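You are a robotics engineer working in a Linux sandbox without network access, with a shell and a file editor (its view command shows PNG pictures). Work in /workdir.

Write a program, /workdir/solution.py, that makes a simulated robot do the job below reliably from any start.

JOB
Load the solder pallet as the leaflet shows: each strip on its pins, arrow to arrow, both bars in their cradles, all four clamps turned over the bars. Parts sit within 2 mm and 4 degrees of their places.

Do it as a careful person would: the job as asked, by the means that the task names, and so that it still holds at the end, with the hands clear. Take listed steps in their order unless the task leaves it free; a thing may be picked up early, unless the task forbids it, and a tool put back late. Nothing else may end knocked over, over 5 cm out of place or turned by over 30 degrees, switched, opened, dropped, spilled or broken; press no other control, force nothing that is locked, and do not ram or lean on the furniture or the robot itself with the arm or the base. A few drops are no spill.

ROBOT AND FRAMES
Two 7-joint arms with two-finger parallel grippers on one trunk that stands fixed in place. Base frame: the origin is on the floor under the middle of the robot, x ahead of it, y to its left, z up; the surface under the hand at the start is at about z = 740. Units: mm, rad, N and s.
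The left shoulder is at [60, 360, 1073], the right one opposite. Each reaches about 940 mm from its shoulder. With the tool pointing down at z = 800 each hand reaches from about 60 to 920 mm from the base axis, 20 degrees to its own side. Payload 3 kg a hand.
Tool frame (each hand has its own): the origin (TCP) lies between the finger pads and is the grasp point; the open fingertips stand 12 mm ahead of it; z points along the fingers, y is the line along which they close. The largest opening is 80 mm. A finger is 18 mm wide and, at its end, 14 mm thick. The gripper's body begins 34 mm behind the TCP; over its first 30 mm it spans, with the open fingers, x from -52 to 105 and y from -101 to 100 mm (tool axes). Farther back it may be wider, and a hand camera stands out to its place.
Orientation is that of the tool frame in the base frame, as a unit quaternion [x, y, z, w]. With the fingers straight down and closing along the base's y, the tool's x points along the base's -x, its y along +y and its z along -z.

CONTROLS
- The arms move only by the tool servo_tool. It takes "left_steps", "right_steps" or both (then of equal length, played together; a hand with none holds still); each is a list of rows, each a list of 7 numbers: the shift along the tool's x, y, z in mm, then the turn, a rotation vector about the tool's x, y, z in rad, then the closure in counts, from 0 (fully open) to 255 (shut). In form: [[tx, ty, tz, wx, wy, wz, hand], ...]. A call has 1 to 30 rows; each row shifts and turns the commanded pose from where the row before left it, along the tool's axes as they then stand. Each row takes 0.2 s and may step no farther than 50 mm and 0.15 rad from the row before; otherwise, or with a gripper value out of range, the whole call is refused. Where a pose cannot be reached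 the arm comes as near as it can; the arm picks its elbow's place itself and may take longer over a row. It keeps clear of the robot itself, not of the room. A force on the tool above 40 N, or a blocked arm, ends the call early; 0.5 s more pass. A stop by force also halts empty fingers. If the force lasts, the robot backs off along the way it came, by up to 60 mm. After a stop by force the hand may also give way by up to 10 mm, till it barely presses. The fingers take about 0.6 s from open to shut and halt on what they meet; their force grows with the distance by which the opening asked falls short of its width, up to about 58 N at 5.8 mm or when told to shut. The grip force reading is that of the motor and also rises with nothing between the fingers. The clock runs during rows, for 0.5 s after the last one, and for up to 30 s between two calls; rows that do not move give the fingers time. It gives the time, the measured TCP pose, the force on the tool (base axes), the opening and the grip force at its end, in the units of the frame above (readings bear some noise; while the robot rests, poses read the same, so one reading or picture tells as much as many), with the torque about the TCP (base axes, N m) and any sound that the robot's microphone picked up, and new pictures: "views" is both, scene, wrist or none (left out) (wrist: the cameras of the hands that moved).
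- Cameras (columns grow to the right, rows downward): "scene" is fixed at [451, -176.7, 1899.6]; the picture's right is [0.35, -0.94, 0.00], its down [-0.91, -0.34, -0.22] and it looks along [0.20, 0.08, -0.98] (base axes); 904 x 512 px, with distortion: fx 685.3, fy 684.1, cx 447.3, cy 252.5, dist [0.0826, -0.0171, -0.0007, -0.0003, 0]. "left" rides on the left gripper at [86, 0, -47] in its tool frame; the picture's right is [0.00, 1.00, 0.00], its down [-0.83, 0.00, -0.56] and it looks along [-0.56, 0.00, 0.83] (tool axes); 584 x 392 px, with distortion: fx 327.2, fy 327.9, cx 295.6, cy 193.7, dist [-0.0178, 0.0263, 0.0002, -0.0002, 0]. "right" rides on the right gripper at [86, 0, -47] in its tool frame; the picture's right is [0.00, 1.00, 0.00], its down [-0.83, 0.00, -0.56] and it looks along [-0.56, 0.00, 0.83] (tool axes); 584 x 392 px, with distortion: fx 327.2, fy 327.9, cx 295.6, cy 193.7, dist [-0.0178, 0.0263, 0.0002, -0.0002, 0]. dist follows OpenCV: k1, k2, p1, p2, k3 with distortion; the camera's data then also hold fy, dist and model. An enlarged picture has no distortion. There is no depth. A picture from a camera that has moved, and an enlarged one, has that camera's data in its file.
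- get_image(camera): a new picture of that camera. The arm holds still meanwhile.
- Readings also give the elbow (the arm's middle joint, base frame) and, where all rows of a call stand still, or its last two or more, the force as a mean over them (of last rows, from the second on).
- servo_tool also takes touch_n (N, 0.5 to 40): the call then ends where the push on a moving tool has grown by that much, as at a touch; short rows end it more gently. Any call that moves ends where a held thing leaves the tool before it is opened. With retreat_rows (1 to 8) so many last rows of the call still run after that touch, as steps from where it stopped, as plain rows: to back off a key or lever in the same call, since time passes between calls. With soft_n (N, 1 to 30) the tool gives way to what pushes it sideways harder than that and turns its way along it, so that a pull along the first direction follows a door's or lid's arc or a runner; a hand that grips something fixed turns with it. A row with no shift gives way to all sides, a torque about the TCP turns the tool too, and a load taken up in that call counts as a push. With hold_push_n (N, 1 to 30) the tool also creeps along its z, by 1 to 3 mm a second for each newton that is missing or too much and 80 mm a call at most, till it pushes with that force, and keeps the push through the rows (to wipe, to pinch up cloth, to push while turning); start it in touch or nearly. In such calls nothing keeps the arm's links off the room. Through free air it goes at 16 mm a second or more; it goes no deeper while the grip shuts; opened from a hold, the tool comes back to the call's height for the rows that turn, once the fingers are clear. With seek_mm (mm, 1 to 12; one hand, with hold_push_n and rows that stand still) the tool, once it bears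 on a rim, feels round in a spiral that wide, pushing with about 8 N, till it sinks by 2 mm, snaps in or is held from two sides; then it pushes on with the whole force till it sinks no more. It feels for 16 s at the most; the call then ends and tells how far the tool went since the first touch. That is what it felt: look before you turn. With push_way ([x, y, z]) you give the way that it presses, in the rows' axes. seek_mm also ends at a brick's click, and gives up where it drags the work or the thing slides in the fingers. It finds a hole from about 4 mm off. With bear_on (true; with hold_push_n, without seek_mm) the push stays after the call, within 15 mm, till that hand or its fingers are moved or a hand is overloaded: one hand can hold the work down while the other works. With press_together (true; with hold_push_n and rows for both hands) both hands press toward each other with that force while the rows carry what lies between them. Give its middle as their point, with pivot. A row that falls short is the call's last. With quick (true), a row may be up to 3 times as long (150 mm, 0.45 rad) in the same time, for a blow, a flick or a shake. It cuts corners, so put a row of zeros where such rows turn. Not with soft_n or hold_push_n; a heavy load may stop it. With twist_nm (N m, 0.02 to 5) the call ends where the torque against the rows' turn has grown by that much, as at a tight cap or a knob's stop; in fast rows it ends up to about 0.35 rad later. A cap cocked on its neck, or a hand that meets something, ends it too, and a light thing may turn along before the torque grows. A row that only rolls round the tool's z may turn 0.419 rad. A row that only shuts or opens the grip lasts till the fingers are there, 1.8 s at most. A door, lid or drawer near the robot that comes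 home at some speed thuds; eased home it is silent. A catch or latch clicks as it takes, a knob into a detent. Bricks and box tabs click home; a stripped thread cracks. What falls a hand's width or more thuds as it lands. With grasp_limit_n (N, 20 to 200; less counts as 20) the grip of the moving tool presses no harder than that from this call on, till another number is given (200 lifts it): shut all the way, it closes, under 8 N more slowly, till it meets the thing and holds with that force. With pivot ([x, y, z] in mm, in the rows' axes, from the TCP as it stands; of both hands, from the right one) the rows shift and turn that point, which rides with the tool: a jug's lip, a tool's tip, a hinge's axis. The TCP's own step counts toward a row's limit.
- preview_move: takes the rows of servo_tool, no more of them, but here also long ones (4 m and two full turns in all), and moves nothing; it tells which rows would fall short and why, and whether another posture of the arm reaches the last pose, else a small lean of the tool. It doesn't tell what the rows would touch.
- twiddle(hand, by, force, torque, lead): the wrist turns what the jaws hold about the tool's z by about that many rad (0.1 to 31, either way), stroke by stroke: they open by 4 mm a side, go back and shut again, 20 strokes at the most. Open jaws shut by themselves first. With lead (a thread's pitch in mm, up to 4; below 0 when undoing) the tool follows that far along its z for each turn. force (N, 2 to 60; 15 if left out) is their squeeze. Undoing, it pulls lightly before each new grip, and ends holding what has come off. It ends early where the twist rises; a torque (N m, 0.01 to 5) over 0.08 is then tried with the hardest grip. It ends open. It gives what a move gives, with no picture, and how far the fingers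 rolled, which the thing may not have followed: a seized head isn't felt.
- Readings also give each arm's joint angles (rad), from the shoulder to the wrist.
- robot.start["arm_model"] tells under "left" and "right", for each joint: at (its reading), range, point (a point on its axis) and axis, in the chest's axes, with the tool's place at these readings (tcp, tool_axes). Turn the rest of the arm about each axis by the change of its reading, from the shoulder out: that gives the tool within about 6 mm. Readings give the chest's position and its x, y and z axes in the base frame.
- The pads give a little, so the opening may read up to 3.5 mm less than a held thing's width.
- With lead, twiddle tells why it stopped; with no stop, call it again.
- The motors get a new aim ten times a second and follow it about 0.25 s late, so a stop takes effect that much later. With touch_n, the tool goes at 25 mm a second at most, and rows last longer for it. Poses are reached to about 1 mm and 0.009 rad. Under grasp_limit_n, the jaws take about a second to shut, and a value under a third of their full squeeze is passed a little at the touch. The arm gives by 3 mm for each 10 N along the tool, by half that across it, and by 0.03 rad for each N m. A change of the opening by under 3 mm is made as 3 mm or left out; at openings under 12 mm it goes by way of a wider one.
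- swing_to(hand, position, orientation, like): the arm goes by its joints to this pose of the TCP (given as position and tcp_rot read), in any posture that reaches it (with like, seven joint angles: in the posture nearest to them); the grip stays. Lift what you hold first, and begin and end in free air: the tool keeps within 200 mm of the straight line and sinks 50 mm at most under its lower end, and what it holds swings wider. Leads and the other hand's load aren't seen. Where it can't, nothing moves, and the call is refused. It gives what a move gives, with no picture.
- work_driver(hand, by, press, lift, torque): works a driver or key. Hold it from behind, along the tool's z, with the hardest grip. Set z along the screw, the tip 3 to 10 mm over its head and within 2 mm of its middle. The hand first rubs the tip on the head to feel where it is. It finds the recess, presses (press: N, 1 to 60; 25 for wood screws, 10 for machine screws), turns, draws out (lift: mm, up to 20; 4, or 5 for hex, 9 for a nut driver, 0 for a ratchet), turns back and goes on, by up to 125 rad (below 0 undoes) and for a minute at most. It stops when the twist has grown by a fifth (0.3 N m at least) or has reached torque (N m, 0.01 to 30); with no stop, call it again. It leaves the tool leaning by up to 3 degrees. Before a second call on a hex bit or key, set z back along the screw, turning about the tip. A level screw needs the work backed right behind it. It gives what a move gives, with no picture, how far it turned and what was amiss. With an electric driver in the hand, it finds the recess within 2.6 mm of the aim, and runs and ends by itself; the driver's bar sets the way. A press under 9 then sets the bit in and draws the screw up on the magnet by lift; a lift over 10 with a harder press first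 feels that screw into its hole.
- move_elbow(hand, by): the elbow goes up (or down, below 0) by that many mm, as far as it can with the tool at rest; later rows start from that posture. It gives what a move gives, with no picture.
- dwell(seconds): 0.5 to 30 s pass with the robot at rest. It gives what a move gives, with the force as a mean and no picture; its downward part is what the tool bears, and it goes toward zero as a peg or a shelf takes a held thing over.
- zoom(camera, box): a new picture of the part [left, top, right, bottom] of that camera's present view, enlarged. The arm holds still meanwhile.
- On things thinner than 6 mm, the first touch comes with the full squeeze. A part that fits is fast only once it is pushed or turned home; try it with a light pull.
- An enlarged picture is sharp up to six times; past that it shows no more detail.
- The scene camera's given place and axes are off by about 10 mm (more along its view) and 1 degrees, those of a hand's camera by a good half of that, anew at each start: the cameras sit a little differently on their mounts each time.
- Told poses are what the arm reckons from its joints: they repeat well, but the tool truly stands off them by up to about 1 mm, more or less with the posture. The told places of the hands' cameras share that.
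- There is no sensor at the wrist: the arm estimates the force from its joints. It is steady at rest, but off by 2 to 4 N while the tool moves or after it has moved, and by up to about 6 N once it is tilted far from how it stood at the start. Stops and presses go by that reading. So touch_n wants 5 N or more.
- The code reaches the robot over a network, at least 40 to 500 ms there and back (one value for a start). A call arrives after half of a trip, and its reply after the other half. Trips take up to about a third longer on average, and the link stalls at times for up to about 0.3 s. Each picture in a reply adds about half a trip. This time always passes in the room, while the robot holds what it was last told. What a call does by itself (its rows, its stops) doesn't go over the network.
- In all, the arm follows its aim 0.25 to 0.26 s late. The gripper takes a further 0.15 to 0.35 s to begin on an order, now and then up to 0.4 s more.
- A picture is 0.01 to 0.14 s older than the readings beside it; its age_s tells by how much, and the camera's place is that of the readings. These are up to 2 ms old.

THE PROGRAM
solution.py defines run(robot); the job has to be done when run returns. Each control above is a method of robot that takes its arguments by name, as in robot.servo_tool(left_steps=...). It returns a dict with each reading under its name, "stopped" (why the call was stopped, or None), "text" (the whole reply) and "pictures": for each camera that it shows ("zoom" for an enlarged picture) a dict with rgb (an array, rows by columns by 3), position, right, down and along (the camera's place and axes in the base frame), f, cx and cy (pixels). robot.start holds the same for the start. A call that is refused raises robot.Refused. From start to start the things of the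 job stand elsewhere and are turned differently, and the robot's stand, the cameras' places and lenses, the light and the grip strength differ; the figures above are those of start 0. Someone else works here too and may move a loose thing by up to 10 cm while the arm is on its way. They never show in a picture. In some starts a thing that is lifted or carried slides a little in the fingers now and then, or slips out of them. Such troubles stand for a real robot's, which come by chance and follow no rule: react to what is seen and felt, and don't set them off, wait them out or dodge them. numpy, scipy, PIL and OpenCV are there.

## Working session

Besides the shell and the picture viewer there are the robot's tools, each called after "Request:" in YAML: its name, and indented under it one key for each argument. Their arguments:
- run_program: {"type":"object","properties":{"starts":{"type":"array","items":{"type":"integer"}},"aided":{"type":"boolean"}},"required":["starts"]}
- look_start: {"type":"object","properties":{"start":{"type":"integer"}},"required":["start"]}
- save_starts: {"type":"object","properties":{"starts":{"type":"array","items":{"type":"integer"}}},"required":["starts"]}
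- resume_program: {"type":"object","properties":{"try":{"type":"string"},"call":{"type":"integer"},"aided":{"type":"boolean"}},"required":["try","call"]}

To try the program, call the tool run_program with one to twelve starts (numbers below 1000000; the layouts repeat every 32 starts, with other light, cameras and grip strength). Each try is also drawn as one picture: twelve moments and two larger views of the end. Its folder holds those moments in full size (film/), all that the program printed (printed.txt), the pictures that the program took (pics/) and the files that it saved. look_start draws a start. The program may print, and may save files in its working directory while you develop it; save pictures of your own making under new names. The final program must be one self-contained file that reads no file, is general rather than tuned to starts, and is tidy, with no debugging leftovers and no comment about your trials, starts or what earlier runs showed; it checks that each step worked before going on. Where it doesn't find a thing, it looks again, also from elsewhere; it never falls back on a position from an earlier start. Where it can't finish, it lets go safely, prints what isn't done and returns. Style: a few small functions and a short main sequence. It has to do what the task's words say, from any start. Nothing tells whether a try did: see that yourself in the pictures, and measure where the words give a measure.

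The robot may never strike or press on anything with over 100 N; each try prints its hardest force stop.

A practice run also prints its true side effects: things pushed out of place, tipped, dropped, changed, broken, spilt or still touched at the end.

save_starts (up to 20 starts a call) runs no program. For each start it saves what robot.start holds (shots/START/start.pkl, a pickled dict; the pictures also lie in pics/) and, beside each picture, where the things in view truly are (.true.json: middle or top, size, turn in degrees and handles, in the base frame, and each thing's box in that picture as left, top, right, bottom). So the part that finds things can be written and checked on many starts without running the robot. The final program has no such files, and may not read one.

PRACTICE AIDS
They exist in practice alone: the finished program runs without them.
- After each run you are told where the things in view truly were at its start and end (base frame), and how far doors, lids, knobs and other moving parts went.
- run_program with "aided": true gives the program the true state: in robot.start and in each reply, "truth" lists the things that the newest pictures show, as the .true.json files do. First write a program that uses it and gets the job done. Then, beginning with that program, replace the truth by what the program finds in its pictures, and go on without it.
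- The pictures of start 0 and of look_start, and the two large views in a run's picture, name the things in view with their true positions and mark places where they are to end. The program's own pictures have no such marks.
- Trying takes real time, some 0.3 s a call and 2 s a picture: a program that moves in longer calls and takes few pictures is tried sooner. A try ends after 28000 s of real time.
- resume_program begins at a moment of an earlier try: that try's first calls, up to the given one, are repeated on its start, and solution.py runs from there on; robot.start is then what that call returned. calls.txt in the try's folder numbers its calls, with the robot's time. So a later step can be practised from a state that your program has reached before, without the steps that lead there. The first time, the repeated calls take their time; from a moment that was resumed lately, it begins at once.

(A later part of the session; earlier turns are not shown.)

```bash
cd /workdir && cat src/3_vision.py
```

```text
# ---------------------------------------------------------------- seeing

class View:
    """A hand camera's picture, with the camera's corrected pose and white balance."""

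    def __init__(self, picture, tool, width, mount, gains):
        self.lens, self.tool = picture, tool
        self.told = np.eye(4)
        self.told[:3] = np.c_[picture["right"], picture["down"], picture["along"], picture["position"]]
        self.pose = self.told @ frame(*mount)
        self.rgb = cv2.GaussianBlur(picture["rgb"].astype(np.float32), (0, 0), 0.7) * np.float32(gains)
        red, green, blue = cv2.split(self.rgb)
        self.shades = [-(red + green) / 2, self.rgb.min(2), (red + green) / 2 - blue,
                       blue - red, green - red, blue]
        self.open = np.pad(np.ones_like(red[2:-2, 2:-2]), 2)
        for side, block in product((1, -1), (box(0, 7.5, 11, 8.5, -9, 13), box(0, 16, 12, 17, -36, -5))):
            finger = self.pixels(apply(tool, (corners(block) + [0, width / 2, 0]) * [1, side, 1]))
            cv2.fillConvexPoly(self.open, cv2.convexHull(np.int32(finger)), 0)

    def pixels(self, points, pose=None):
        local = apply(inv(self.pose if pose is None else pose), points)
        depth = np.maximum(local[..., 2], 1)
        x, y = np.clip(local[..., 0] / depth, -2, 2), np.clip(local[..., 1] / depth, -2, 2)
        k1, k2, p1, p2 = self.lens["dist"][:4]
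        r2 = x * x + y * y
        swell = 1 + k1 * r2 + k2 * r2 * r2
        x, y = (x * swell + 2 * p1 * x * y + p2 * (r2 + 2 * x * x),
                y * swell + 2 * p2 * x * y + p1 * (r2 + 2 * y * y))
        return np.stack([self.lens["f"] * x + self.lens["cx"], self.lens["fy"] * y + self.lens["cy"]], -1)

    def silhouette(self, pose, block):
        hull = cv2.convexHull(np.int32(16 * self.pixels(apply(pose, corners(block)))))
        return cv2.fillConvexPoly(np.zeros_like(self.open), hull, 1, shift=4) * self.open > 0

    def sees(self, points, blockers=()):
        """Which points are in the picture and hidden by neither a finger nor a (pose, box)."""
        seen = sample(self.open, self.pixels(points)[None])[0] > 0.99
        for pose, block in blockers:
            start = apply(inv(pose), points)
            ray = apply(inv(pose), self.pose[:3, 3]) - start
            hits = (block[:, None] + [[[0.2]], [[-0.2]]] - start) / np.where(abs(ray) < 1e-9, 1e-9, ray)
            seen &= np.maximum(hits.min(0).max(1), 0) > hits.max(0).min(1)
        return seen


def sample(image, pixels):
    pixels = np.float32(pixels)
    return cv2.remap(image, pixels[..., 0], pixels[..., 1], cv2.INTER_LINEAR)


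def facing(view, pose, edges):
    return ((apply(inv(pose), view.pose[:3, 3]) - edges[:, :3])[:, :2] * edges[:, 3:5]).sum(1) > 0


def match_edges(view, model, pose, span, blockers=()):
    """For each model edge in sight: its row, the best edge pixel within span, its normal, its step."""
    edges = model.edges[(model.edges[:, 7] == 0) | (span <= 4)].copy()
    edges[:, 2] -= facing(view, pose, edges) * edges[:, 5]
    own = [(pose, block) for block in model.boxes[bool(model.cutouts):]]
    edges = edges[view.sees(apply(pose, edges[:, :3]), own + list(blockers))]
    if len(edges) < 8:
        return None
    outward = np.c_[edges[:, 3:5], np.zeros(len(edges))]
    here, out, along = (view.pixels(apply(pose, edges[:, :3] + step))
                        for step in (0, outward, np.cross(outward, [0, 0, 1])))
    normal = (along - here)[:, ::-1] * [1, -1]
    normal *= (np.sign((normal * (out - here)).sum(1)) / norm(normal, axis=1))[:, None]
    offsets = np.arange(-span - 1.5, span + 1.6, 0.5)
    line = here[:, None] + offsets[:, None] * normal[:, None]
    profile = np.choose(edges[:, 6:7].astype(int), [sample(shade, line) for shade in view.shades])
    drop = (profile[:, :-4] - profile[:, 4:]) * (sample(view.open, line[:, :-4]) * sample(view.open, line[:, 4:]))
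    drop = np.where(edges[:, 6:7] == METAL, abs(drop), drop)
    offsets, rows = offsets[2:-2], np.arange(len(edges))
    best = (drop * (1 - 0.4 * (offsets / span) ** 2))[:, 1:-1].argmax(1) + 1
    before, peak, after = (drop[rows, best + i] for i in (-1, 0, 1))
    shift = np.clip((after - before) / np.maximum(4 * peak - 2 * before - 2 * after, 1e-3), -1, 1)
    return edges, here + (offsets[best] + shift / 2)[:, None] * normal, normal, peak


def misses(view, matches, pose, camera=None):
    edges, found, normal, step = matches
    return ((view.pixels(apply(pose, edges[:, :3]), camera) - found) * normal).sum(1) * (step > 5)


FLAT = (1e3, 1e3, 1e-3, 1e-5, 1e-5, 10)
LEVEL = (1e3, 1e3, 0.5, 1e-3, 1e-3, 10)
LOOSE = (1e3, 1e3, 10, 0.05, 0.05, 10)
ASKEW = (1e3, 1e3, 10, 0.2, 0.2, 10)
SLID = (20, 1, 1e-3, 1e-5, 1e-5, 0.02)
SWUNG = (20, 1, 5, 0.005, 0.2, 0.02)


@dataclass
class Fit:
    """A fitted pose, the shares of the outline and of the fine marks in sight that agree with it,
    the summed contrast of the agreeing edges, and the matches of the agreeing marks."""
    pose: np.ndarray
    outline: float = 0
    detail: float = 0
    evidence: float = 0
    marks: tuple = ((),)


def align(view, model, pose, give=FLAT, spans=(8, 5, 3, 2), blockers=()):
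    """Fit the model's edges to the picture. give is how freely each of the six axes may change."""
    start, change = pose, np.zeros(6)
    for span in spans:
        matches = match_edges(view, model, pose, span, blockers)
        if matches is None:
            return Fit(pose)
        fine = matches[0][:, 7] > 0

        def errors(change):
            miss = misses(view, matches, start @ frame(*change))
            damping = np.sqrt(np.hypot(1, miss / (0.2 * span)) + abs(miss) / span) * (2 - fine)
            return np.r_[miss / damping, change / give]

        change = least_squares(errors, change, method="lm", x_scale=(1, 1, 1, 0.02, 0.02, 0.02), xtol=1e-4).x
        pose = start @ frame(*change)
    scale = view.lens["f"] / norm(apply(pose, matches[0][:, :3]) - view.pose[:3, 3], axis=1)
    agree = (abs(misses(view, matches, pose)) < np.clip(0.4 * scale, 1.2, 1.8)) & (matches[3] > 5)
    shares = [agree[kind].sum() / max(kind.sum(), 20) for kind in (~fine, fine)]
    return Fit(pose, *shares, matches[3][agree].sum(), tuple(m[agree & fine] for m in matches))


def support(view, model, pose):
    """How well the picture's edges lie at the model's fine marks."""
    matches = match_edges(view, model, pose, 1.5)
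    if matches is None:
        return 0
    return (np.clip(matches[3], 0, 25) * matches[0][:, 7] / np.hypot(1, misses(view, matches, pose))).sum()


def lengthwise(view, model, pose, reach):
    """The pose, shifted along the part to where its cross edges show best."""
    return max((pose @ frame(x) for x in np.arange(-reach, reach, 0.5)), key=lambda p: support(view, model, p))


def level_grid(xs, ys, z):
    return np.stack(np.broadcast_arrays(xs[:, None], ys, z), -1)


def top_view(view, points):
    """The picture's colours at a level grid of points, and which of them it shows."""
    pixels, ray = view.pixels(points), view.pose[:3, 3] - points
    steep = norm(ray[..., :2], axis=2) < 1.7 * ray[..., 2]
    return sample(view.rgb, pixels), steep & (sample(view.open, pixels) > 0.99)


def table_like(rgb, table):
    tint = np.log((rgb + 3) / table)
    return (np.ptp(tint, axis=-1) < 0.15) & (tint[..., 1] > -1)


def table_colour(view, table):
    """The table's colour as bright as this picture shows it."""
    bare = view.rgb[table_like(view.rgb, table)]
    return np.median(bare, 0) if len(bare) > 5000 else table


def likeness(rgb, shade, table):
    """From 0 to 1, how much each pixel looks like a thing of this shade rather than the table."""
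    red, green, blue = np.moveaxis(rgb + 3, -1, 0)
    light = (red + green) / (table[0] + table[1])
    if shade == DARK:
        return np.clip((0.75 - light) / 0.2, 0, 1)
    if shade == WHITE:
        warmth = np.log((red + green) / (2 * blue)) / np.log((table[0] + table[1]) / (2 * table[2]))
        return np.clip((0.8 - abs(warmth)) / 0.35, 0, 1) * np.clip((light - 0.5) / 0.15, 0, 1)
    excess = blue - (red + green) / 2 if shade == BLUE else green - np.maximum(red, blue)
    level = 0.16 if shade == BLUE else 0.06
    mask = np.float32(np.clip(excess / table.mean() / level - 0.5, 0, 1))
    return cv2.morphologyEx(mask, cv2.MORPH_CLOSE, cv2.getStructuringElement(cv2.MORPH_ELLIPSE, (7, 7)))


def candidates(view, model, table, middle, radius, count):
    """Rough poses on the table where the model's outline matches the colours of the top view."""
    block, pitch = model.boxes[0], 4 if model is PALLET else 2
    reach = pitch * int((norm(block[1, :2]) + 12) / pitch)
    z = TABLE + (12 if model is BAR else block[1, 2])
    steps = np.arange(-radius - reach, radius + reach + 0.1, pitch)
    points = level_grid(middle[0] + steps, middle[1] + steps, z)
    rgb, valid = top_view(view, points)
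    look = np.float32((2 * likeness(rgb, model.shade, table) - 1) * valid)
    steps = np.arange(-reach, reach + 0.1, pitch)
    grid = level_grid(steps, steps, 0)
    angles, scores = np.arange(0, 180, 4 if model is BAR else 6) * DEG, []
    for angle in angles:
        local = apply(frame(rz=-angle), grid)[..., :2]

        def within(area, margin=0):
            return ((local > area[0, :2] - margin) & (local < area[1, :2] + margin)).all(-1)

        inside = within(block) & ~np.any([within(c) for c in model.cutouts], axis=0)
        around = within(block, 12) & ~inside & (within(block) | ~within(block, 4))
        stencil = np.float32(inside / inside.sum() - around / around.sum()) / 2
        scores.append(cv2.matchTemplate(look, stencil, cv2.TM_CCORR))
    best, turn, edge = np.max(scores, 0), np.argmax(scores, 0), reach // pitch
    poses = []
    while len(poses) < count and best.max() > 0.3:
        row, column = np.unravel_index(best.argmax(), best.shape)
        poses.append(frame(*points[row + edge, column + edge, :2], TABLE, rz=angles[turn[row, column]]))
        taken = cv2.boxPoints(((float(column), float(row)), (3.2 * block[1, 1] / pitch + 6, 3 * block[1, 0] / pitch),
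                               -angles[turn[row, column]] / DEG))
        cv2.fillConvexPoly(best, np.int32(taken), 0)
    return poses


def arrow_lead(view, model, pose):
    """Above 0 if a strip's white arrow is at the pose's +x end, below 0 if it is at the other."""
    patch = np.array([(x, y, BOARD[1, 2]) for x in (39.5, 40.5, 41.5) for y in (4.5, 6, 7.5)])
    votes = []
    for end, sign in ((pose, 1), (pose @ HALF_TURN, -1)):
        arrow, bare = apply(end, patch), apply(end, patch * [1, 0, 1] + [1.5, 13.5, 0])
        seen = view.sees(arrow, [(end, SOCKETS)]) & view.sees(bare, [(end, SOCKETS)])
        if seen.sum() >= 3:
            white, plain = (sample(view.shades[WHITE], view.pixels(p[seen])[None]).mean() for p in (arrow, bare))
            votes.append(sign * ((white - plain) / (white + plain) - 0.06))
    return sum(votes)


def find_pallet(view, middle, radius, blockers=()):
    """The pallet's best fit anywhere near middle, with height and tilt left loose, or None."""
    table = np.percentile(view.rgb.reshape(-1, 3), 70, axis=0)
    fits = [align(view, PALLET, rough @ turn, LOOSE, (10, 6, 3, 2), blockers)
            for rough in candidates(view, PALLET, table, middle, radius, 2) for turn in (np.eye(4), HALF_TURN)]
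    fits = [fit for fit in fits if fit.outline > 0.4 and len(fit.marks[0]) >= 25]
    return max(fits, key=lambda fit: fit.marks[3].sum(), default=None)


def lies_free(view, model, pose, table):
    """Whether the table shows along both sides of the part, as it does not for a print on the leaflet."""
    edges, table = model.edges[model.edges[:, 7] == 0], table_colour(view, table)
    points = apply(pose, edges[:, :3] + np.c_[5 * edges[:, 3:5], -edges[:, 2] * facing(view, pose, edges)])
    bare, seen = table_like(sample(view.rgb, view.pixels(points)[None])[0], table), view.sees(points)
    return all((bare & side).sum() > 0.6 * side.sum() + 2 for side in (seen & (edges[:, 4] == y) for y in (1, -1)))


def on_pallet(pallet, model, pose):
    points = apply(inv(pallet) @ pose, footprint(model, -3))
    return (abs(points[:, :2]) < PALLET.boxes[0][1, :2]).all(1).any()


def fit_stray(view, model, rough, spans):
    """Fit a part that may lie at any height and tilt on the pallet."""
    ray = view.pose[:3, 3] - apply(rough, [0, 0, 10])
    starts = [frame(*ray / ray[2] * height) @ rough @ frame(rx=roll * DEG)
              for height in ((15, 30) if model is BAR else (6, 18)) for roll in (0, -20, 20)]
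    fits = [align(view, model, start, ASKEW, spans) for start in starts]
    fits = [fit for fit in fits if fit.outline > 0.7 and fit.pose[2, 2] > 0.7 and -3 < fit.pose[2, 3] - TABLE < 50]
    return max(fits, key=lambda fit: fit.evidence, default=Fit(rough))


def find_parts(view, model, table, middle, radius, pallet):
    """(merit, pose) of each part of this kind that lies near middle."""
    found, table = [], table_colour(view, table)
    for rough in candidates(view, model, table, middle, radius, 5):
        scale = view.lens["f"] / norm(rough[:3, 3] - view.pose[:3, 3])
        rough, spans = level_pose(rough, pallet[2, 3]), (max(8 * scale, 6), 5, 3, 2)
        if not on_pallet(pallet, model, rough):
            fit = align(view, model, rough, FLAT, spans)
        elif scale > 1.2:
            fit = fit_stray(view, model, rough, spans)
        else:
            continue
        if fit.outline > 0.6:
            if model is BAR:
                fit = align(view, model, lengthwise(view, model, fit.pose, 30), FLAT, (2, 2))
            backwards = model is not BAR and arrow_lead(view, model, fit.pose) < 0
            in_sight = view.sees(apply(fit.pose, model.edges[:, :3])).mean()
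            found.append((fit.outline * in_sight * scale, fit.pose @ HALF_TURN if backwards else fit.pose))
    return found


def find_held(view, model, expected):
    """The pose of the part in the fingers, which may have slid or swung there, or None."""
    if model is BAR:
        fit = align(view, model, lengthwise(view, model, expected, 20), SLID, (3, 2))
        return fit.pose if fit.detail > 0.4 else None
    pivot = inv(expected) @ view.tool
    fits = []
    for slide, swing in product((0, -6, 6), (0, -8, 8, -16, 16)):
        start = view.tool @ frame(x=slide, ry=swing * DEG) @ inv(pivot)
        fits.append(align(view, model, start, SWUNG, (20, 10, 4, 2)))
        if fits[0].outline > 0.85:
            break
    best = max(fits, key=lambda fit: fit.evidence)
    return best.pose if best.outline > 0.6 else None
```

```bash
cd /workdir && cat src/4_arm.py src/5_bench.py
```

```text
# ---------------------------------------------------------------- one arm

UPPER_ARM, FOREARM, WRIST_OFFSET, WRIST_LENGTH = 326.6, 392.8, 88, 207
MAX_STRETCH, MAX_ROLL = 712, 150 * DEG
CAMERA = frame(86, 0, -47, ry=-34.2 * DEG)
# Points on the gripper's body and camera that come nearest to things, in the tool frame.
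HAND = np.vstack([underside(box(0, 0, 33, 102, -34, 0), 14), underside(box(85, 0, 12, 16, -37, 0), 12),
                  corners(box(27, 0, 79, 16, -100, -55)), corners(box(0, 0, 33, 102, -100, -60))])


def fingers(opening):
    right = np.vstack([underside(box(0, 7.5, 9, 7.5, 12, 0), 8), underside(box(0, 20, 10, 6, -8, 0), 10)])
    right[:, 1] += opening / 2
    return np.vstack([right, right * [1, -1, 1]])


class Arm:
    """Moves one hand along straight lines. aim is the commanded pose, pose the measured one."""

    def __init__(self, robot, hand):
        self.robot, self.hand, self.side = robot, hand, 1 if hand == "left" else -1
        self.shoulder = np.add(robot.start["chest position"], robot.start["arm_model"][hand]["point"][0])
        self.rest = frame(380, self.side * 430, 1050) @ DOWN
        self.mount, self.gains, self.table = np.zeros(6), np.ones(3), None
        self.read(robot.start)
        self.aim, self.opening = self.pose, 80
        self.held, self.grasp = None, None

    def read(self, reply):
        turn = Rotation.from_quat(reply[self.hand + "_tcp_rot"]).as_rotvec()
        self.pose = frame(*reply[self.hand + "_position"], *turn)
        self.width, self.force = reply[self.hand + "_width"], np.array(reply[self.hand + "_force"])

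    def look(self):
        picture = self.robot.get_image(camera=self.hand)["pictures"][self.hand]
        return View(picture, self.pose, self.width, self.mount, self.gains)

    def bearing(self, pose):
        return np.arctan2(pose[1, 3] - self.shoulder[1], pose[0, 3] - self.shoulder[0])

    def split(self, pose):
        """Place, lean and yaw of a tool pose; the yaw is the one within the last joint's range."""
        axis = np.cross([0, 0, -1], pose[:3, 2])
        lean = axis * np.arctan2(norm(axis), -pose[2, 2]) / max(norm(axis), 1e-9)
        middle = self.bearing(pose) - self.side * 45 * DEG
        return np.r_[pose[:3, 3], lean[:2], middle + wrap(heading(frame(0, 0, 0, *-lean) @ pose @ DOWN) - middle)]

    def stretch(self, pose):
        """How far from the shoulder the wrist has to be."""
        reach = pose[:3, 3] - WRIST_LENGTH * pose[:3, 2] - self.shoulder
        along = reach @ pose[:3, 2]
        return np.hypot(np.sqrt(reach @ reach - along ** 2) - WRIST_OFFSET, along)

    def reaches(self, pose, slack=0):
        stretch, bearing = self.stretch(pose), self.bearing(pose)
        outward = max(pose[0, 2] * np.cos(bearing) + pose[1, 2] * np.sin(bearing), 0)
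        return (260 + 500 * outward - slack < stretch < MAX_STRETCH + slack and self.side * pose[1, 3] > -260 - slack
                and abs(self.split(pose)[5] - bearing + self.side * 45 * DEG) < MAX_ROLL + slack * DEG)

    def shape(self):
        """The low points of the hand and of what it holds, in the tool frame."""
        points = [HAND, fingers(max(self.width, self.opening))]
        if self.held is not None:
            points.append(apply(inv(self.grasp), footprint(self.held, 0)))
        return np.vstack(points)

    def path(self, stops, step):
        poses = [stops[0]]
        for start, end in zip(stops, stops[1:]):
            start, end = self.split(start), self.split(end)
            count = int(max(norm((end - start)[:3]) / step, norm((end - start)[3:]) / 0.12)) + 1
            poses += [frame(*q[:5]) @ frame(rz=q[5]) @ DOWN for q in np.linspace(start, end, count + 1)[1:]]
        return poses

    def move(self, *stops, step=45, opening=None, **options):
        """Go through the stops; False if the arm was stopped or ended far from the last one."""
        self.opening = self.opening if opening is None else opening
        poses = self.path([self.aim, *stops, stops[-1]], step)
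        rows = [[*map(float, unframe(inv(a) @ b)), 255 * (1 - self.opening / 80)] for a, b in zip(poses, poses[1:])]
        for first in range(0, len(rows), 30):
            reply = self.robot.servo_tool(**{self.hand + "_steps": rows[first:first + 30]}, **options)
            self.read(reply)
            if reply["stopped"]:
                break
        miss = unframe(inv(stops[-1]) @ self.pose)
        arrived = not reply["stopped"] and norm(miss[:3]) < 7 and norm(miss[3:]) < 5 * DEG
        self.aim = stops[-1] if arrived else self.pose
        return arrived

    def approach(self, goal, *heights):
        """Sink in stages to just over the goal, taking up the arm's own error at each."""
        for height in heights:
            self.aim = self.pose
            if not self.move(raised(goal, height), step=10):
                return

    def jaws(self, opening):
        self.opening = opening
        self.read(self.robot.servo_tool(**{self.hand + "_steps": [[0, 0, 0, 0, 0, 0, 255 * (1 - opening / 80)]]}))

    def lower(self, goal, step):
        """Go down gently; returns how far above the goal the hand has ended."""
        self.aim = self.pose
        self.move(raised(goal, self.pose[2, 3] - goal[2, 3] - step), goal, step=step, touch_n=10)
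        return self.pose[2, 3] - goal[2, 3]

    def rise(self, height):
        self.move(raised(self.aim, height), step=12)

    def has_part(self):
        if self.held is not None and abs(self.held.width - 1 - self.width) > 2.5:
            self.held = None
        return self.held is not None


# ---------------------------------------------------------------- the bench and the way over it

CELL = 3
CELLS = level_grid(np.arange(150, 1300, CELL), np.arange(-1000, 800, CELL), TABLE)


class Unfinished(Exception):
    """The job cannot be carried on."""


def cell_of(points):
    index = np.rint((points[..., :2] - CELLS[0, 0, :2]) / CELL).astype(int)
    return np.clip(index, 0, np.array(CELLS.shape[:2]) - 1)


def lookup(layer, points):
    return layer[tuple(cell_of(points).T)]


def paint(layer, pose, block, margin):
    """Raise the layer to the box's top, over its footprint and a margin around it."""
    points = apply(pose, corners(block + [[-margin, -margin, 0], [margin, margin, 0]]))
    mask = cv2.fillConvexPoly(np.zeros(layer.shape, np.uint8), cv2.convexHull(np.int32(cell_of(points)[:, ::-1])), 1)
    np.maximum(layer, points[:, 2].max(), out=layer, where=mask > 0)


def clearance(heights, pose, points):
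    points = apply(pose, points)
    return (points[:, 2] - lookup(heights, points)).min()


class Bench:
    """What is known of the table: the pallet's pose, the loose parts and the filled seats."""

    def __init__(self, robot):
        self.arms = [Arm(robot, "right"), Arm(robot, "left")]
        self.pallet, self.loose, self.filled, self.shut = None, [], set(), set()
        self.bare = np.zeros(CELLS.shape[:2], bool)
        self.backdrop = np.full(CELLS.shape[:2], TABLE)

    def loaded(self, without=None):
        return [(self.pallet @ seat.pose, block) for seat in self.filled if seat is not without
                for block in seat.model.boxes]

    def solids(self, without=None):
        loose = [(part.pose, block) for part in self.loose if part is not without for block in part.model.boxes]
        return loose + self.loaded() + [(self.pallet, block) for block in PALLET.boxes]

    def heights(self, without=None, margin=3):
        """The top of everything but one part, for each cell."""
        layer = self.backdrop.copy()
        for pose, block in self.solids(without) if self.pallet is not None else ():
            paint(layer, pose, block, margin)
        return layer


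def travel(bench, arm, goal, opening=None):
    """Go up, over everything and down to the goal, after the other arm has made way."""
    for other in bench.arms:
        if other is not arm and goal is not arm.rest and apart(other.pose, other.rest) > 30:
            travel(bench, other, other.rest)
    arm.opening = arm.opening if opening is None else opening
    heights, shape = bench.heights(), arm.shape()

    def above(pose, level, pull):
        inward = frame(rz=arm.bearing(pose))[:2, 0] * -min(pull, max(arm.stretch(pose) - 450, 0))
        return frame(*inward, max(TABLE + level - apply(pose, shape)[:, 2].min(), 0)) @ pose

    for level, pull in product((62, 120, 200), (0, 80, 160, 240)):
        stops = [above(arm.aim, level, 0), above(arm.aim, level, pull), above(goal, level, pull), above(goal, level, 0)]
        if all(arm.stretch(pose) < MAX_STRETCH + 5 and clearance(heights, pose, shape) > 5
               for pose in arm.path(stops, 30)[1:-1]):
            break
    return arm.move(*stops, goal, step=45 if arm.held is None else 35)


def vantage(bench, arm, target, height, turn=0, pitch=10):
    """A pose from which the camera faces the target from this height, near this turn and pitch."""
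    heights = bench.heights()
    choices = product(range(-180, 181, 15), range(-35, 31, 5), (0, 60, 120))
    for t, p, back in sorted(choices, key=lambda c: abs(c[0] - turn) + 3 * abs(c[1] - pitch) + 2 * c[2]):
        bearing = frame(rz=arm.bearing(target))
        pose = bearing @ frame(rz=t * DEG) @ DOWN @ frame(ry=p * DEG)
        camera = pose @ CAMERA
        pose[:3, 3] = target[:3, 3] + camera[:3, 2] * height / camera[2, 2] - camera[:3, 3] - back * bearing[:3, 0]
        if arm.reaches(pose, -8) and clearance(heights, pose, np.vstack([HAND, fingers(80)])) > 25:
            return pose
    return None


def look_at(bench, arm, target, height, turn=0, pitch=10):
    pose = vantage(bench, arm, target, height, turn, pitch)
    if pose is not None:
        travel(bench, arm, pose, opening=80)
    return arm.look()


def free_arm(bench, pose):
    return min(bench.arms, key=lambda arm: (arm.held is not None, norm(pose[:2, 3] - arm.shoulder[:2])))


# ---------------------------------------------------------------- looking around

def search_pallet(bench):
    """Look for the pallet where it was last seen, then all over the table."""
    places = [frame(x, y, TABLE) for x in (680, 520) for y in (-150, 200, -450)]
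    for place in ([] if bench.pallet is None else [bench.pallet]) + places:
        view = look_at(bench, free_arm(bench, place), place, 380)
        fit = find_pallet(view, place[:2, 3], 320)
        if fit:
            bench.pallet = level_pose(fit.pose, TABLE if bench.pallet is None else bench.pallet[2, 3])
            return view
    raise Unfinished("the pallet was not found")


def track_pallet(bench, view, blockers=()):
    """The pallet's pose as this picture shows it and its strips, or None if it is not where it was."""
    strips = [seat.model.edges + np.pad(seat.pose[:3, 3], (0, 5)) for seat in bench.filled if seat.model is not BAR]
    model = replace(PALLET, edges=np.vstack([PALLET.edges, *strips]))
    fits = [align(view, model, bench.pallet, LEVEL, spans, bench.loaded() + list(blockers))
            for spans in ((4, 3, 2), (12, 6, 3, 2))]
    fit = max(fits, key=lambda fit: fit.evidence)
    if fit.detail < 0.5 or fit.detail + fit.outline < 1.0:
        return None
    bench.pallet = level_pose(fit.pose, bench.pallet[2, 3])
    return fit.pose


def is_at(model, pose, goal, tolerance):
    points = corners(model.boxes[0])
    miss = apply(pose, points) - apply(goal, points)
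    return norm(miss[:, :2], axis=1).max() < tolerance and abs(miss[:, 2]).max() < tolerance + 1.2


def is_seated(bench, view, pallet, seat):
    """Whether the picture shows a part of the right kind lying in this seat."""
    goal = pallet @ seat.pose
    fit = align(view, seat.model, goal, FLAT if seat.model is BAR else ASKEW, (4, 3, 2), bench.loaded(without=seat))
    return fit.outline > 0.6 and fit.detail > 0.4 and is_at(seat.model, fit.pose, goal, 1.8)


def check_seats(bench):
    """Look at each row of the pallet, twice if a part seems to be gone, and note the filled seats."""
    search_pallet(bench)
    looks = []
    for row in ROWS:
        seats, seated = [seat for seat in SEATS[::-1] if seat.pose[0, 3] == row], set()
        for turn in (0, 60):
            place = bench.pallet @ frame(row)
            arm = free_arm(bench, place)
            view = look_at(bench, arm, place, 190, turn * arm.side, pitch=20)
            looks.append((arm, view, place))
            pallet = track_pallet(bench, view)
            for seat in seats if pallet is not None else ():
                if is_seated(bench, view, pallet, seat):
                    seated.add(seat)
                    bench.filled.add(seat)
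            gone = bench.filled.intersection(seats) - seated
            if pallet is not None and not gone:
                break
        if pallet is not None:
            bench.filled -= gone
    return looks


def calibrate(bench, arm):
    """Find the camera's true mount and white balance from several views of the empty pallet."""
    for _ in range(3):
        sights = []
        for height, turn, pitch in ((230, 0, 25), (200, 75 * arm.side, 10), (170, 0, -10),
                                    (200, -70 * arm.side, 10), (230, -150 * arm.side, 20), (170, -20 * arm.side, 10)):
            view = look_at(bench, arm, bench.pallet, height, turn, pitch)
            fit = find_pallet(view, bench.pallet[:2, 3], 140)
            if fit:
                sights.append((view, fit.marks, fit.pose))
        sights = [sight for sight in sights if apart(sight[2], sights[-1][2]) < 30]
        if len(sights) >= 4 and fit_mount(bench, arm, sights) < 1.0:
            view = sights[0][0]
            plate, table = (np.median(sample(view.rgb, view.pixels(apply(sights[0][2], [points])))[0], 0)
                            for points in ([(x, y, PLATE) for x in (-25, 0, 25) for y in (-120, -100, 100, 120)],
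                                           [(x + dx, y, 0) for x in ROWS for dx in (-12, 0) for y in COLUMNS]))
            arm.gains = plate.mean() / plate
            arm.table = table * arm.gains
            return
        search_pallet(bench)
    raise Unfinished(f"the {arm.hand} camera could not be calibrated")


def fit_mount(bench, arm, sights):
    """Fit the mount and the pallet's pose to the views' marks; returns the error in pixels."""
    start = level_pose(sights[-1][2], bench.pallet[2, 3])
    give = np.array([10, 10, 15, 0.03, 0.03, 0.03, 1e3, 1e3, 0.5, 0.002, 0.002, 10])

    def errors(x):
        return np.concatenate([misses(view, marks, start @ frame(*x[6:]), view.told @ frame(*x[:6])) * 0.3
                               for view, marks, _ in sights] + [x / give])

    fit = least_squares(errors, np.zeros(12), x_scale=give.clip(0, 1))
    error = fit.fun[:-12].std() / 0.3
    if error < 1.0:
        pallet = start @ frame(*fit.x[6:])
        arm.mount, bench.pallet = fit.x[:6], level_pose(pallet, pallet[2, 3])
    return error


def loose_parts(bench, arm, view, model, middle, radius):
    return [(score, pose) for score, pose in find_parts(view, model, arm.table, middle, radius, bench.pallet)
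            if not any(seat.model is model and apart(pose, bench.pallet @ seat.pose) < 10 for seat in bench.filled)]


def survey(bench):
    """Find the loose parts, the bare table and what stands behind the pallet."""
    looks = check_seats(bench)
    wanted = [seat.model for seat in SEATS if seat not in bench.filled]
    strays = [(merit, Part(model, pose)) for (arm, view, place), model in product(looks, set(wanted))
              for merit, pose in loose_parts(bench, arm, view, model, place[:2, 3], 160)
              if on_pallet(bench.pallet, model, pose)]
    sightings, (seen, bench.bare) = [], np.zeros((2, *bench.bare.shape), bool)
    wide = [(0, y, 400) for y in (-350, -120, 120, 350)]
    close = [(x, y, 300) for y in (440, 240, 50, -50, -240, -440) for x in (-130, 130)]
    for count, (x, y, height) in enumerate(wide + close, 1):
        place = bench.pallet @ frame(x, y)
        arm = bench.arms[y > 0]
        view = look_at(bench, arm, place, height)
        rgb, valid = top_view(view, CELLS)
        seen |= valid
        bench.bare |= valid & table_like(rgb, table_colour(view, arm.table))
        sightings += [(merit, Part(model, pose)) for model in set(wanted)
                      for merit, pose in loose_parts(bench, arm, view, model, place[:2, 3], 380)
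                      if lies_free(view, model, pose, arm.table)]
        bench.loose = best_parts(wanted, sightings, strays)
        if count >= len(wide):
            map_backdrop(bench, seen)
            if len(bench.loose) == len(wanted):
                return


def best_parts(wanted, *groups):
    """The best sighting of each wanted part; an earlier group of sightings is trusted more."""
    parts, wanted = [], list(wanted)
    for _, part in chain(*(sorted(group, key=lambda sighting: -sighting[0]) for group in groups)):
        if part.model in wanted and not any(other.covers(part.pose) for other in parts):
            wanted.remove(part.model)
            parts.append(part)
    return parts


def map_backdrop(bench, seen):
    """Take whatever is behind the pallet, and neither table nor part, to rise like the leaflet."""
    known = np.zeros(seen.shape)
    for pose, block in bench.solids():
        paint(known, pose, block, 14)
    behind = CELLS[..., 0] > bench.pallet[0, 3] + 125
    standing = cv2.morphologyEx(np.uint8(seen & ~bench.bare & behind & (known == 0)), cv2.MORPH_OPEN, np.ones((9, 9)))
    depth = np.maximum.accumulate(cv2.dilate(standing, np.ones((1, 7))), 0).cumsum(0) * CELL
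    bench.backdrop = TABLE + np.minimum(2.0 * depth, 280)
```

```bash
cd /workdir && cat src/6_plans.py src/7_steps.py
```

```text
# ---------------------------------------------------------------- planning

PLAY = 8.5


@dataclass
class Carry:
    """An arm takes the part, seen as lying at start, by a grasp: to its seat, or else to a spot."""
    cost: float
    arm: Arm
    part: Part
    start: np.ndarray
    grasp: np.ndarray
    spot: np.ndarray = None


@dataclass
class Drag:
    """An arm presses its shut fingertips on the part and draws it over the table by shift."""
    arm: Arm
    part: Part
    press: np.ndarray
    shift: np.ndarray


@cache
def grasps(model):
    """(cost, tool pose in the part's frame) for each way to grip it across its width, easiest first."""
    floor, usual, shifts = (6, 36, (36, 46, 56)) if model is BAR else (10.6, 0, (-24, -12, 0, 12, 24))
    ways = []
    for turn, shift, pitch in product((0, np.pi), shifts, np.arange(-15, 26, 5) * DEG):
        height = floor + 12 * np.cos(pitch) + 9 * abs(np.sin(pitch))
        cost = abs(shift - usual) / 12 + max(pitch, -2 * pitch) / (5 * DEG)
        ways.append((cost, frame(rz=turn) @ frame(-shift, 0, height) @ DOWN @ frame(ry=pitch)))
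    return sorted(ways, key=lambda way: way[0])


@cache
def open_hand(model):
    return np.vstack([HAND, fingers(model.width + PLAY)])


def fits(arm, heights, pose, points, slack=0):
    return arm.reaches(pose, slack) and clearance(heights, pose, points) > 1


def takes(bench, part, heights, slack=0):
    """The ways to pick the part up, easiest first. A bar may be taken either way round."""
    starts = [part.pose] + [part.pose @ HALF_TURN] * (part.model is BAR)
    for (cost, grasp), arm, start in product(grasps(part.model), bench.arms, starts):
        if fits(arm, heights, start @ grasp, open_hand(part.model), slack):
            yield Carry(cost, arm, part, start, grasp)


def plan_direct(bench, part, seat):
    heights = bench.heights(part)
    return next((take for take in takes(bench, part, heights)
                 if fits(take.arm, heights, bench.pallet @ seat.pose @ take.grasp, HAND)), None)


def free_spots(bench, model, heights, *near):
    """Poses on the bare table with room for the part and the fingers, by their distance from these."""
    taken = ~bench.bare | (heights > TABLE)
    places = [frame(x, y, bench.pallet[2, 3]) for x in range(420, 860, 30) for y in range(-600, 400, 30)]
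    outline = footprint(model, (15, 38 - model.boxes[0][1, 1]))
    for place in sorted(places, key=lambda place: sum(apart(place, pose) for pose in near)):
        if not lookup(taken, place[None, :3, 3])[0]:
            spots = (place @ frame(rz=turn * DEG) for turn in sorted(range(-150, 181, 30), key=abs))
            yield from (spot for spot in spots if not lookup(taken, apply(spot, outline)).any())


def plan_staging(bench, part, seat):
    """Carry the part to a spot from which one arm can take it to its seat."""
    heights, target = bench.heights(part), bench.pallet @ seat.pose
    firsts = list(islice(takes(bench, part, heights), 10))
    seconds = [(arm, grasp) for (_, grasp), arm in product(grasps(part.model), bench.arms)
               if fits(arm, heights, target @ grasp, HAND, -2)][:4]
    for spot in free_spots(bench, part.model, heights, part.pose, target) if firsts and seconds else ():
        if any(fits(arm, heights, spot @ grasp, open_hand(part.model), -10) for arm, grasp in seconds):
            for take in firsts:
                if fits(take.arm, heights, spot @ take.grasp, open_hand(part.model), -10):
                    return replace(take, spot=spot)
    return None


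def plan_drag(bench, part):
    """Draw a part that no grasp reaches to where one does."""
    heights, shape = bench.heights(part), np.vstack([HAND, fingers(0)])
    arm, outline = free_arm(bench, part.pose), footprint(part.model, 2)
    presses = []
    for lean, turn, along in product((15, 22, 28, 34, 40, 45), (0, 20, -20, 40, -40, 60, -60),
                                     (0, 30, -30, 55, -55) if part.model is BAR else (0, 15, -15)):
        point = apply(part.pose, [along, 0, part.model.boxes[1][1, 2]])
        presses.append(frame(*point, rz=arm.bearing(part.pose) + np.pi + turn * DEG) @ DOWN
                       @ frame(ry=lean * DEG) @ frame(9, 0, -12))
    presses = [press for press in presses if fits(arm, heights, raised(press, -2), shape)]
    for length, turn in product((50, 80, 110, 140, 180), sorted(range(-100, 101, 10), key=abs)):
        way = -length * frame(rz=arm.bearing(part.pose) + turn * DEG)[:3, 0]
        shifts = [frame(*way * share) for share in np.linspace(0.1, 1, 10)]
        if all(clearance(heights, raised(shift @ part.pose, 5), outline) > 0 for shift in shifts):
            ends = islice(takes(bench, Part(part.model, shifts[-1] @ part.pose), heights, -12), 1)
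            for _, press in product(ends, presses):
                if all(fits(arm, heights, shift @ press, shape) for shift in shifts):
                    return Drag(arm, part, press, shifts[-1])
    return None


def plan(bench, seat):
    """The next move that brings a part of the right kind to this seat or nearer to it."""
    parts = sorted((part for part in bench.loose if part.model is seat.model),
                   key=lambda part: apart(part.pose, bench.pallet @ seat.pose))
    parts = [part for part in parts if on_pallet(bench.pallet, part.model, part.pose)] or parts
    direct = [carry for carry in (plan_direct(bench, part, seat) for part in parts) if carry]
    others = chain((plan_staging(bench, part, seat) for part in parts), (plan_drag(bench, part) for part in parts))
    return min(direct, key=lambda carry: carry.cost) if direct else next(filter(None, others), None)

# ---------------------------------------------------------------- handling the parts

def spot_again(bench, arm, part, expected):
    """The part's pose as the hand's camera now shows it, if it is about where expected."""
    for _, pose in loose_parts(bench, arm, arm.look(), part.model, expected[:2, 3], 40):
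        if part.model is BAR and pose[:3, 0] @ expected[:3, 0] < 0:
            pose = pose @ HALF_TURN
        if apart(pose, expected) < 40:
            part.pose = pose
            return True
    return False


def pick(bench, carry):
    """Look at the part from close by, grip it and lift it."""
    arm, part, start = carry.arm, carry.part, carry.start
    hover = 90 if part.model is BAR else 55
    for _ in range(3):
        travel(bench, arm, raised(start @ carry.grasp, hover), opening=part.model.width + PLAY)
        if not spot_again(bench, arm, part, start):
            survey(bench)
            return False
        goal = part.pose @ carry.grasp
        if not fits(arm, bench.heights(part), goal, open_hand(part.model), 5):
            return False
        if apart(part.pose, start) < 12 and abs(wrap(heading(part.pose) - heading(start))) < 10 * DEG:
            break
        start = part.pose
    arm.approach(goal, 22)
    if arm.lower(goal, 3) < 2:
        arm.jaws(0)
        arm.held, arm.grasp = part.model, inv(part.pose) @ arm.pose
    if not arm.has_part():
        arm.jaws(part.model.width + PLAY)
    arm.rise(25)
    if not arm.has_part():
        survey(bench)
        return False
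    bench.loose.remove(part)
    return True


def check_grip(arm, view):
    """Measure how the part sits in the fingers; returns its pose, or None."""
    pose = find_held(view, arm.held, arm.pose @ inv(arm.grasp)) if arm.has_part() else None
    if pose is not None:
        arm.grasp = inv(pose) @ arm.pose
    return pose


def release(arm):
    arm.jaws(arm.held.width + 5)
    arm.held = None
    arm.rise(50)


def put_down(bench, arm, spot):
    """Stand the held part on the table."""
    model = arm.held
    travel(bench, arm, raised(spot @ arm.grasp, 25))
    check_grip(arm, arm.look())
    if not arm.has_part():
        return False
    if arm.lower(raised(spot @ arm.grasp, -1), 2) > 5:
        arm.rise(30)
        return False
    release(arm)
    bench.loose.append(Part(model, spot))
    return True


def set_aside(bench, arm):
    """Put what the hand holds on the nearest free spot, or else on whatever is under it."""
    tried = []
    while arm.has_part() and len(tried) < 4:
        heights = bench.heights()
        spot = next((spot for spot in free_spots(bench, arm.held, heights, arm.pose)
                     if all(apart(spot, other) > 100 for other in tried)
                     and fits(arm, heights, spot @ arm.grasp, open_hand(arm.held), -10)), None)
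        if spot is None:
            break
        tried.append(spot)
        put_down(bench, arm, spot)
    if arm.has_part():
        arm.lower(level_pose(arm.pose @ inv(arm.grasp), TABLE) @ arm.grasp, 4)
        release(arm)


def seat_part(bench, arm, seat):
    """Line the held part up with its pins or cradles by sight, lower it and let go once it is home."""
    model = seat.model
    hover = 40 if model is BAR else 24
    for _ in range(5):
        travel(bench, arm, raised(bench.pallet @ seat.pose @ arm.grasp, hover))
        view = arm.look()
        held = check_grip(arm, view)
        if held is None:
            return False
        pallet = track_pallet(bench, view, [(held, block) for block in model.boxes])
        if pallet is None:
            search_pallet(bench)
            continue
        goal = pallet @ seat.pose @ arm.grasp
        if not fits(arm, bench.heights(margin=0), goal, HAND, 6):
            return False
        if not is_at(model, held, raised(pallet @ seat.pose, hover), 5):
            continue
        arm.approach(goal, 18, 13, 8.5)
        if not arm.has_part():
            return False
        if arm.lower(raised(goal, -1), 1.2) < 2.5 and arm.has_part():
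            held = check_grip(arm, arm.look())
            if held is not None and is_at(model, held, pallet @ seat.pose, 2):
                release(arm)
                return True
        arm.rise(15)
    return False


def drag(bench, job):
    """Look at the part from above the fingertips, press on it and draw it nearer."""
    arm, part, before = job.arm, job.part, job.part.pose
    travel(bench, arm, raised(job.press, 60), opening=0)
    if not spot_again(bench, arm, part, before):
        return survey(bench)
    if apart(part.pose, before) < 4:
        press = raised(frame(*(part.pose - before)[:3, 3]) @ job.press, -2.5)
        arm.approach(press, 25, 12)
        if arm.move(press, step=2, touch_n=20):
            arm.move(job.shift @ press, step=5)
            part.pose = job.shift @ part.pose
        arm.rise(60)
        if not spot_again(bench, arm, part, part.pose):
            survey(bench)


def carry_on(bench, carry, seat):
    """Take the part in the hand to its spot or its seat; False if that went wrong."""
    if carry.spot is not None:
        return put_down(bench, carry.arm, carry.spot)
    if seat_part(bench, carry.arm, seat):
        view = carry.arm.look()
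        pallet = track_pallet(bench, view, [(bench.pallet @ seat.pose, block) for block in seat.model.boxes])
        if pallet is not None and is_seated(bench, view, pallet, seat):
            bench.filled.add(seat)
    return seat in bench.filled


def load(bench, seats):
    """Fill the seats in their order, going back to any that turns out to be empty."""
    effort = dict.fromkeys(seats, 0)
    while not bench.filled.issuperset(seats):
        seat = next(seat for seat in seats if seat not in bench.filled)
        job = plan(bench, seat)
        effort[seat] += 1 if job else 4
        if effort[seat] > 14:
            raise Unfinished(f"a {seat.model.name} could not be put in its place")
        if job is None:
            survey(bench)
        elif isinstance(job, Drag):
            drag(bench, job)
        elif pick(bench, job) and not carry_on(bench, job, seat):
            set_aside(bench, job.arm)
            survey(bench)
        if bench.filled.issuperset(seats):
            check_seats(bench)


# ---------------------------------------------------------------- the clamps

def clamp_frame(pallet, clamp, angle):
    """The clamp's pose when it has been turned by this angle from open towards shut."""
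    x, side = clamp
    return pallet @ frame(x, side * CLAMP_Y, rz=-side * angle)


def clamp_angle(bench, view, clamp):
    """How far the picture shows the clamp turned towards shut, or None."""
    pallet = track_pallet(bench, view)
    if pallet is None:
        return None
    around = view.silhouette(clamp_frame(pallet, clamp, 0), box(0, 0, 20, 20, 26, 48))
    red = around & (view.rgb[..., 0] > 1.8 * view.rgb[..., 1] + 5)
    angles = np.arange(-6, 97) * DEG
    wings = (view.silhouette(clamp_frame(pallet, clamp, angle), WING) for angle in angles)
    overlaps = [(wing & red).sum() / max((wing | red).sum(), 100) for wing in wings]
    return angles[np.argmax(overlaps)] if max(overlaps) > 0.55 else None


def fork_poses(bench, arm, clamp, angles, lean, flip):
    """Tool poses with the fingers astride the wing at these angles, leaning away from the shoulder."""
    away = frame(rz=arm.bearing(clamp_frame(bench.pallet, clamp, 0)))
    tilt = away @ frame(ry=-lean) @ inv(away)
    poses = []
    for angle in angles:
        wing = clamp_frame(bench.pallet, clamp, angle) @ frame(z=45 + 12 * np.sin(lean))
        poses.append(frame(*wing[:3, 3]) @ tilt @ frame(rz=heading(wing) + flip) @ DOWN)
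    return poses


def plan_turn(bench, clamp, angle):
    """The arm, its lean and its poses for turning the clamp from this angle to a little past shut."""
    heights, angles = bench.heights(margin=0), np.linspace(angle, 103 * DEG, 12)
    arms = sorted(bench.arms, key=lambda arm: arm.stretch(clamp_frame(bench.pallet, clamp, 0) @ DOWN))
    for lean, arm, flip in product(np.arange(0, 26, 4) * DEG, arms, (0, np.pi)):
        poses = fork_poses(bench, arm, clamp, angles, lean, flip)
        if all(fits(arm, heights, pose, HAND) for pose in poses):
            return arm, lean, flip, angles
    raise Unfinished("a clamp is out of reach")


def close_clamp(bench, clamp):
    """Set the fingers loosely astride the red wing and turn it to its stop; check by sight."""
    angle = 0
    for _ in range(6):
        arm, lean, flip, angles = plan_turn(bench, clamp, angle)
        travel(bench, arm, raised(fork_poses(bench, arm, clamp, angles, lean, flip)[0], 50), opening=28)
        angle = clamp_angle(bench, arm.look(), clamp)
        if angle is None:
            search_pallet(bench)
            angle = 0
        elif abs(angle - angles[0]) < 12 * DEG:
            poses = fork_poses(bench, arm, clamp, np.linspace(angle, angles[-1], 12), lean, flip)
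            arm.approach(poses[0], 22)
            if arm.lower(poses[0], 4) < 3:
                arm.jaws(10 + 10 * np.sin(lean))
                arm.move(*poses[1:], poses[-2])
                arm.jaws(28)
            arm.rise(50)
            angle = clamp_angle(bench, arm.look(), clamp) or 0
        if angle > 84 * DEG:
            return bench.shut.add(clamp)
    raise Unfinished("a clamp could not be turned over its bar")
```

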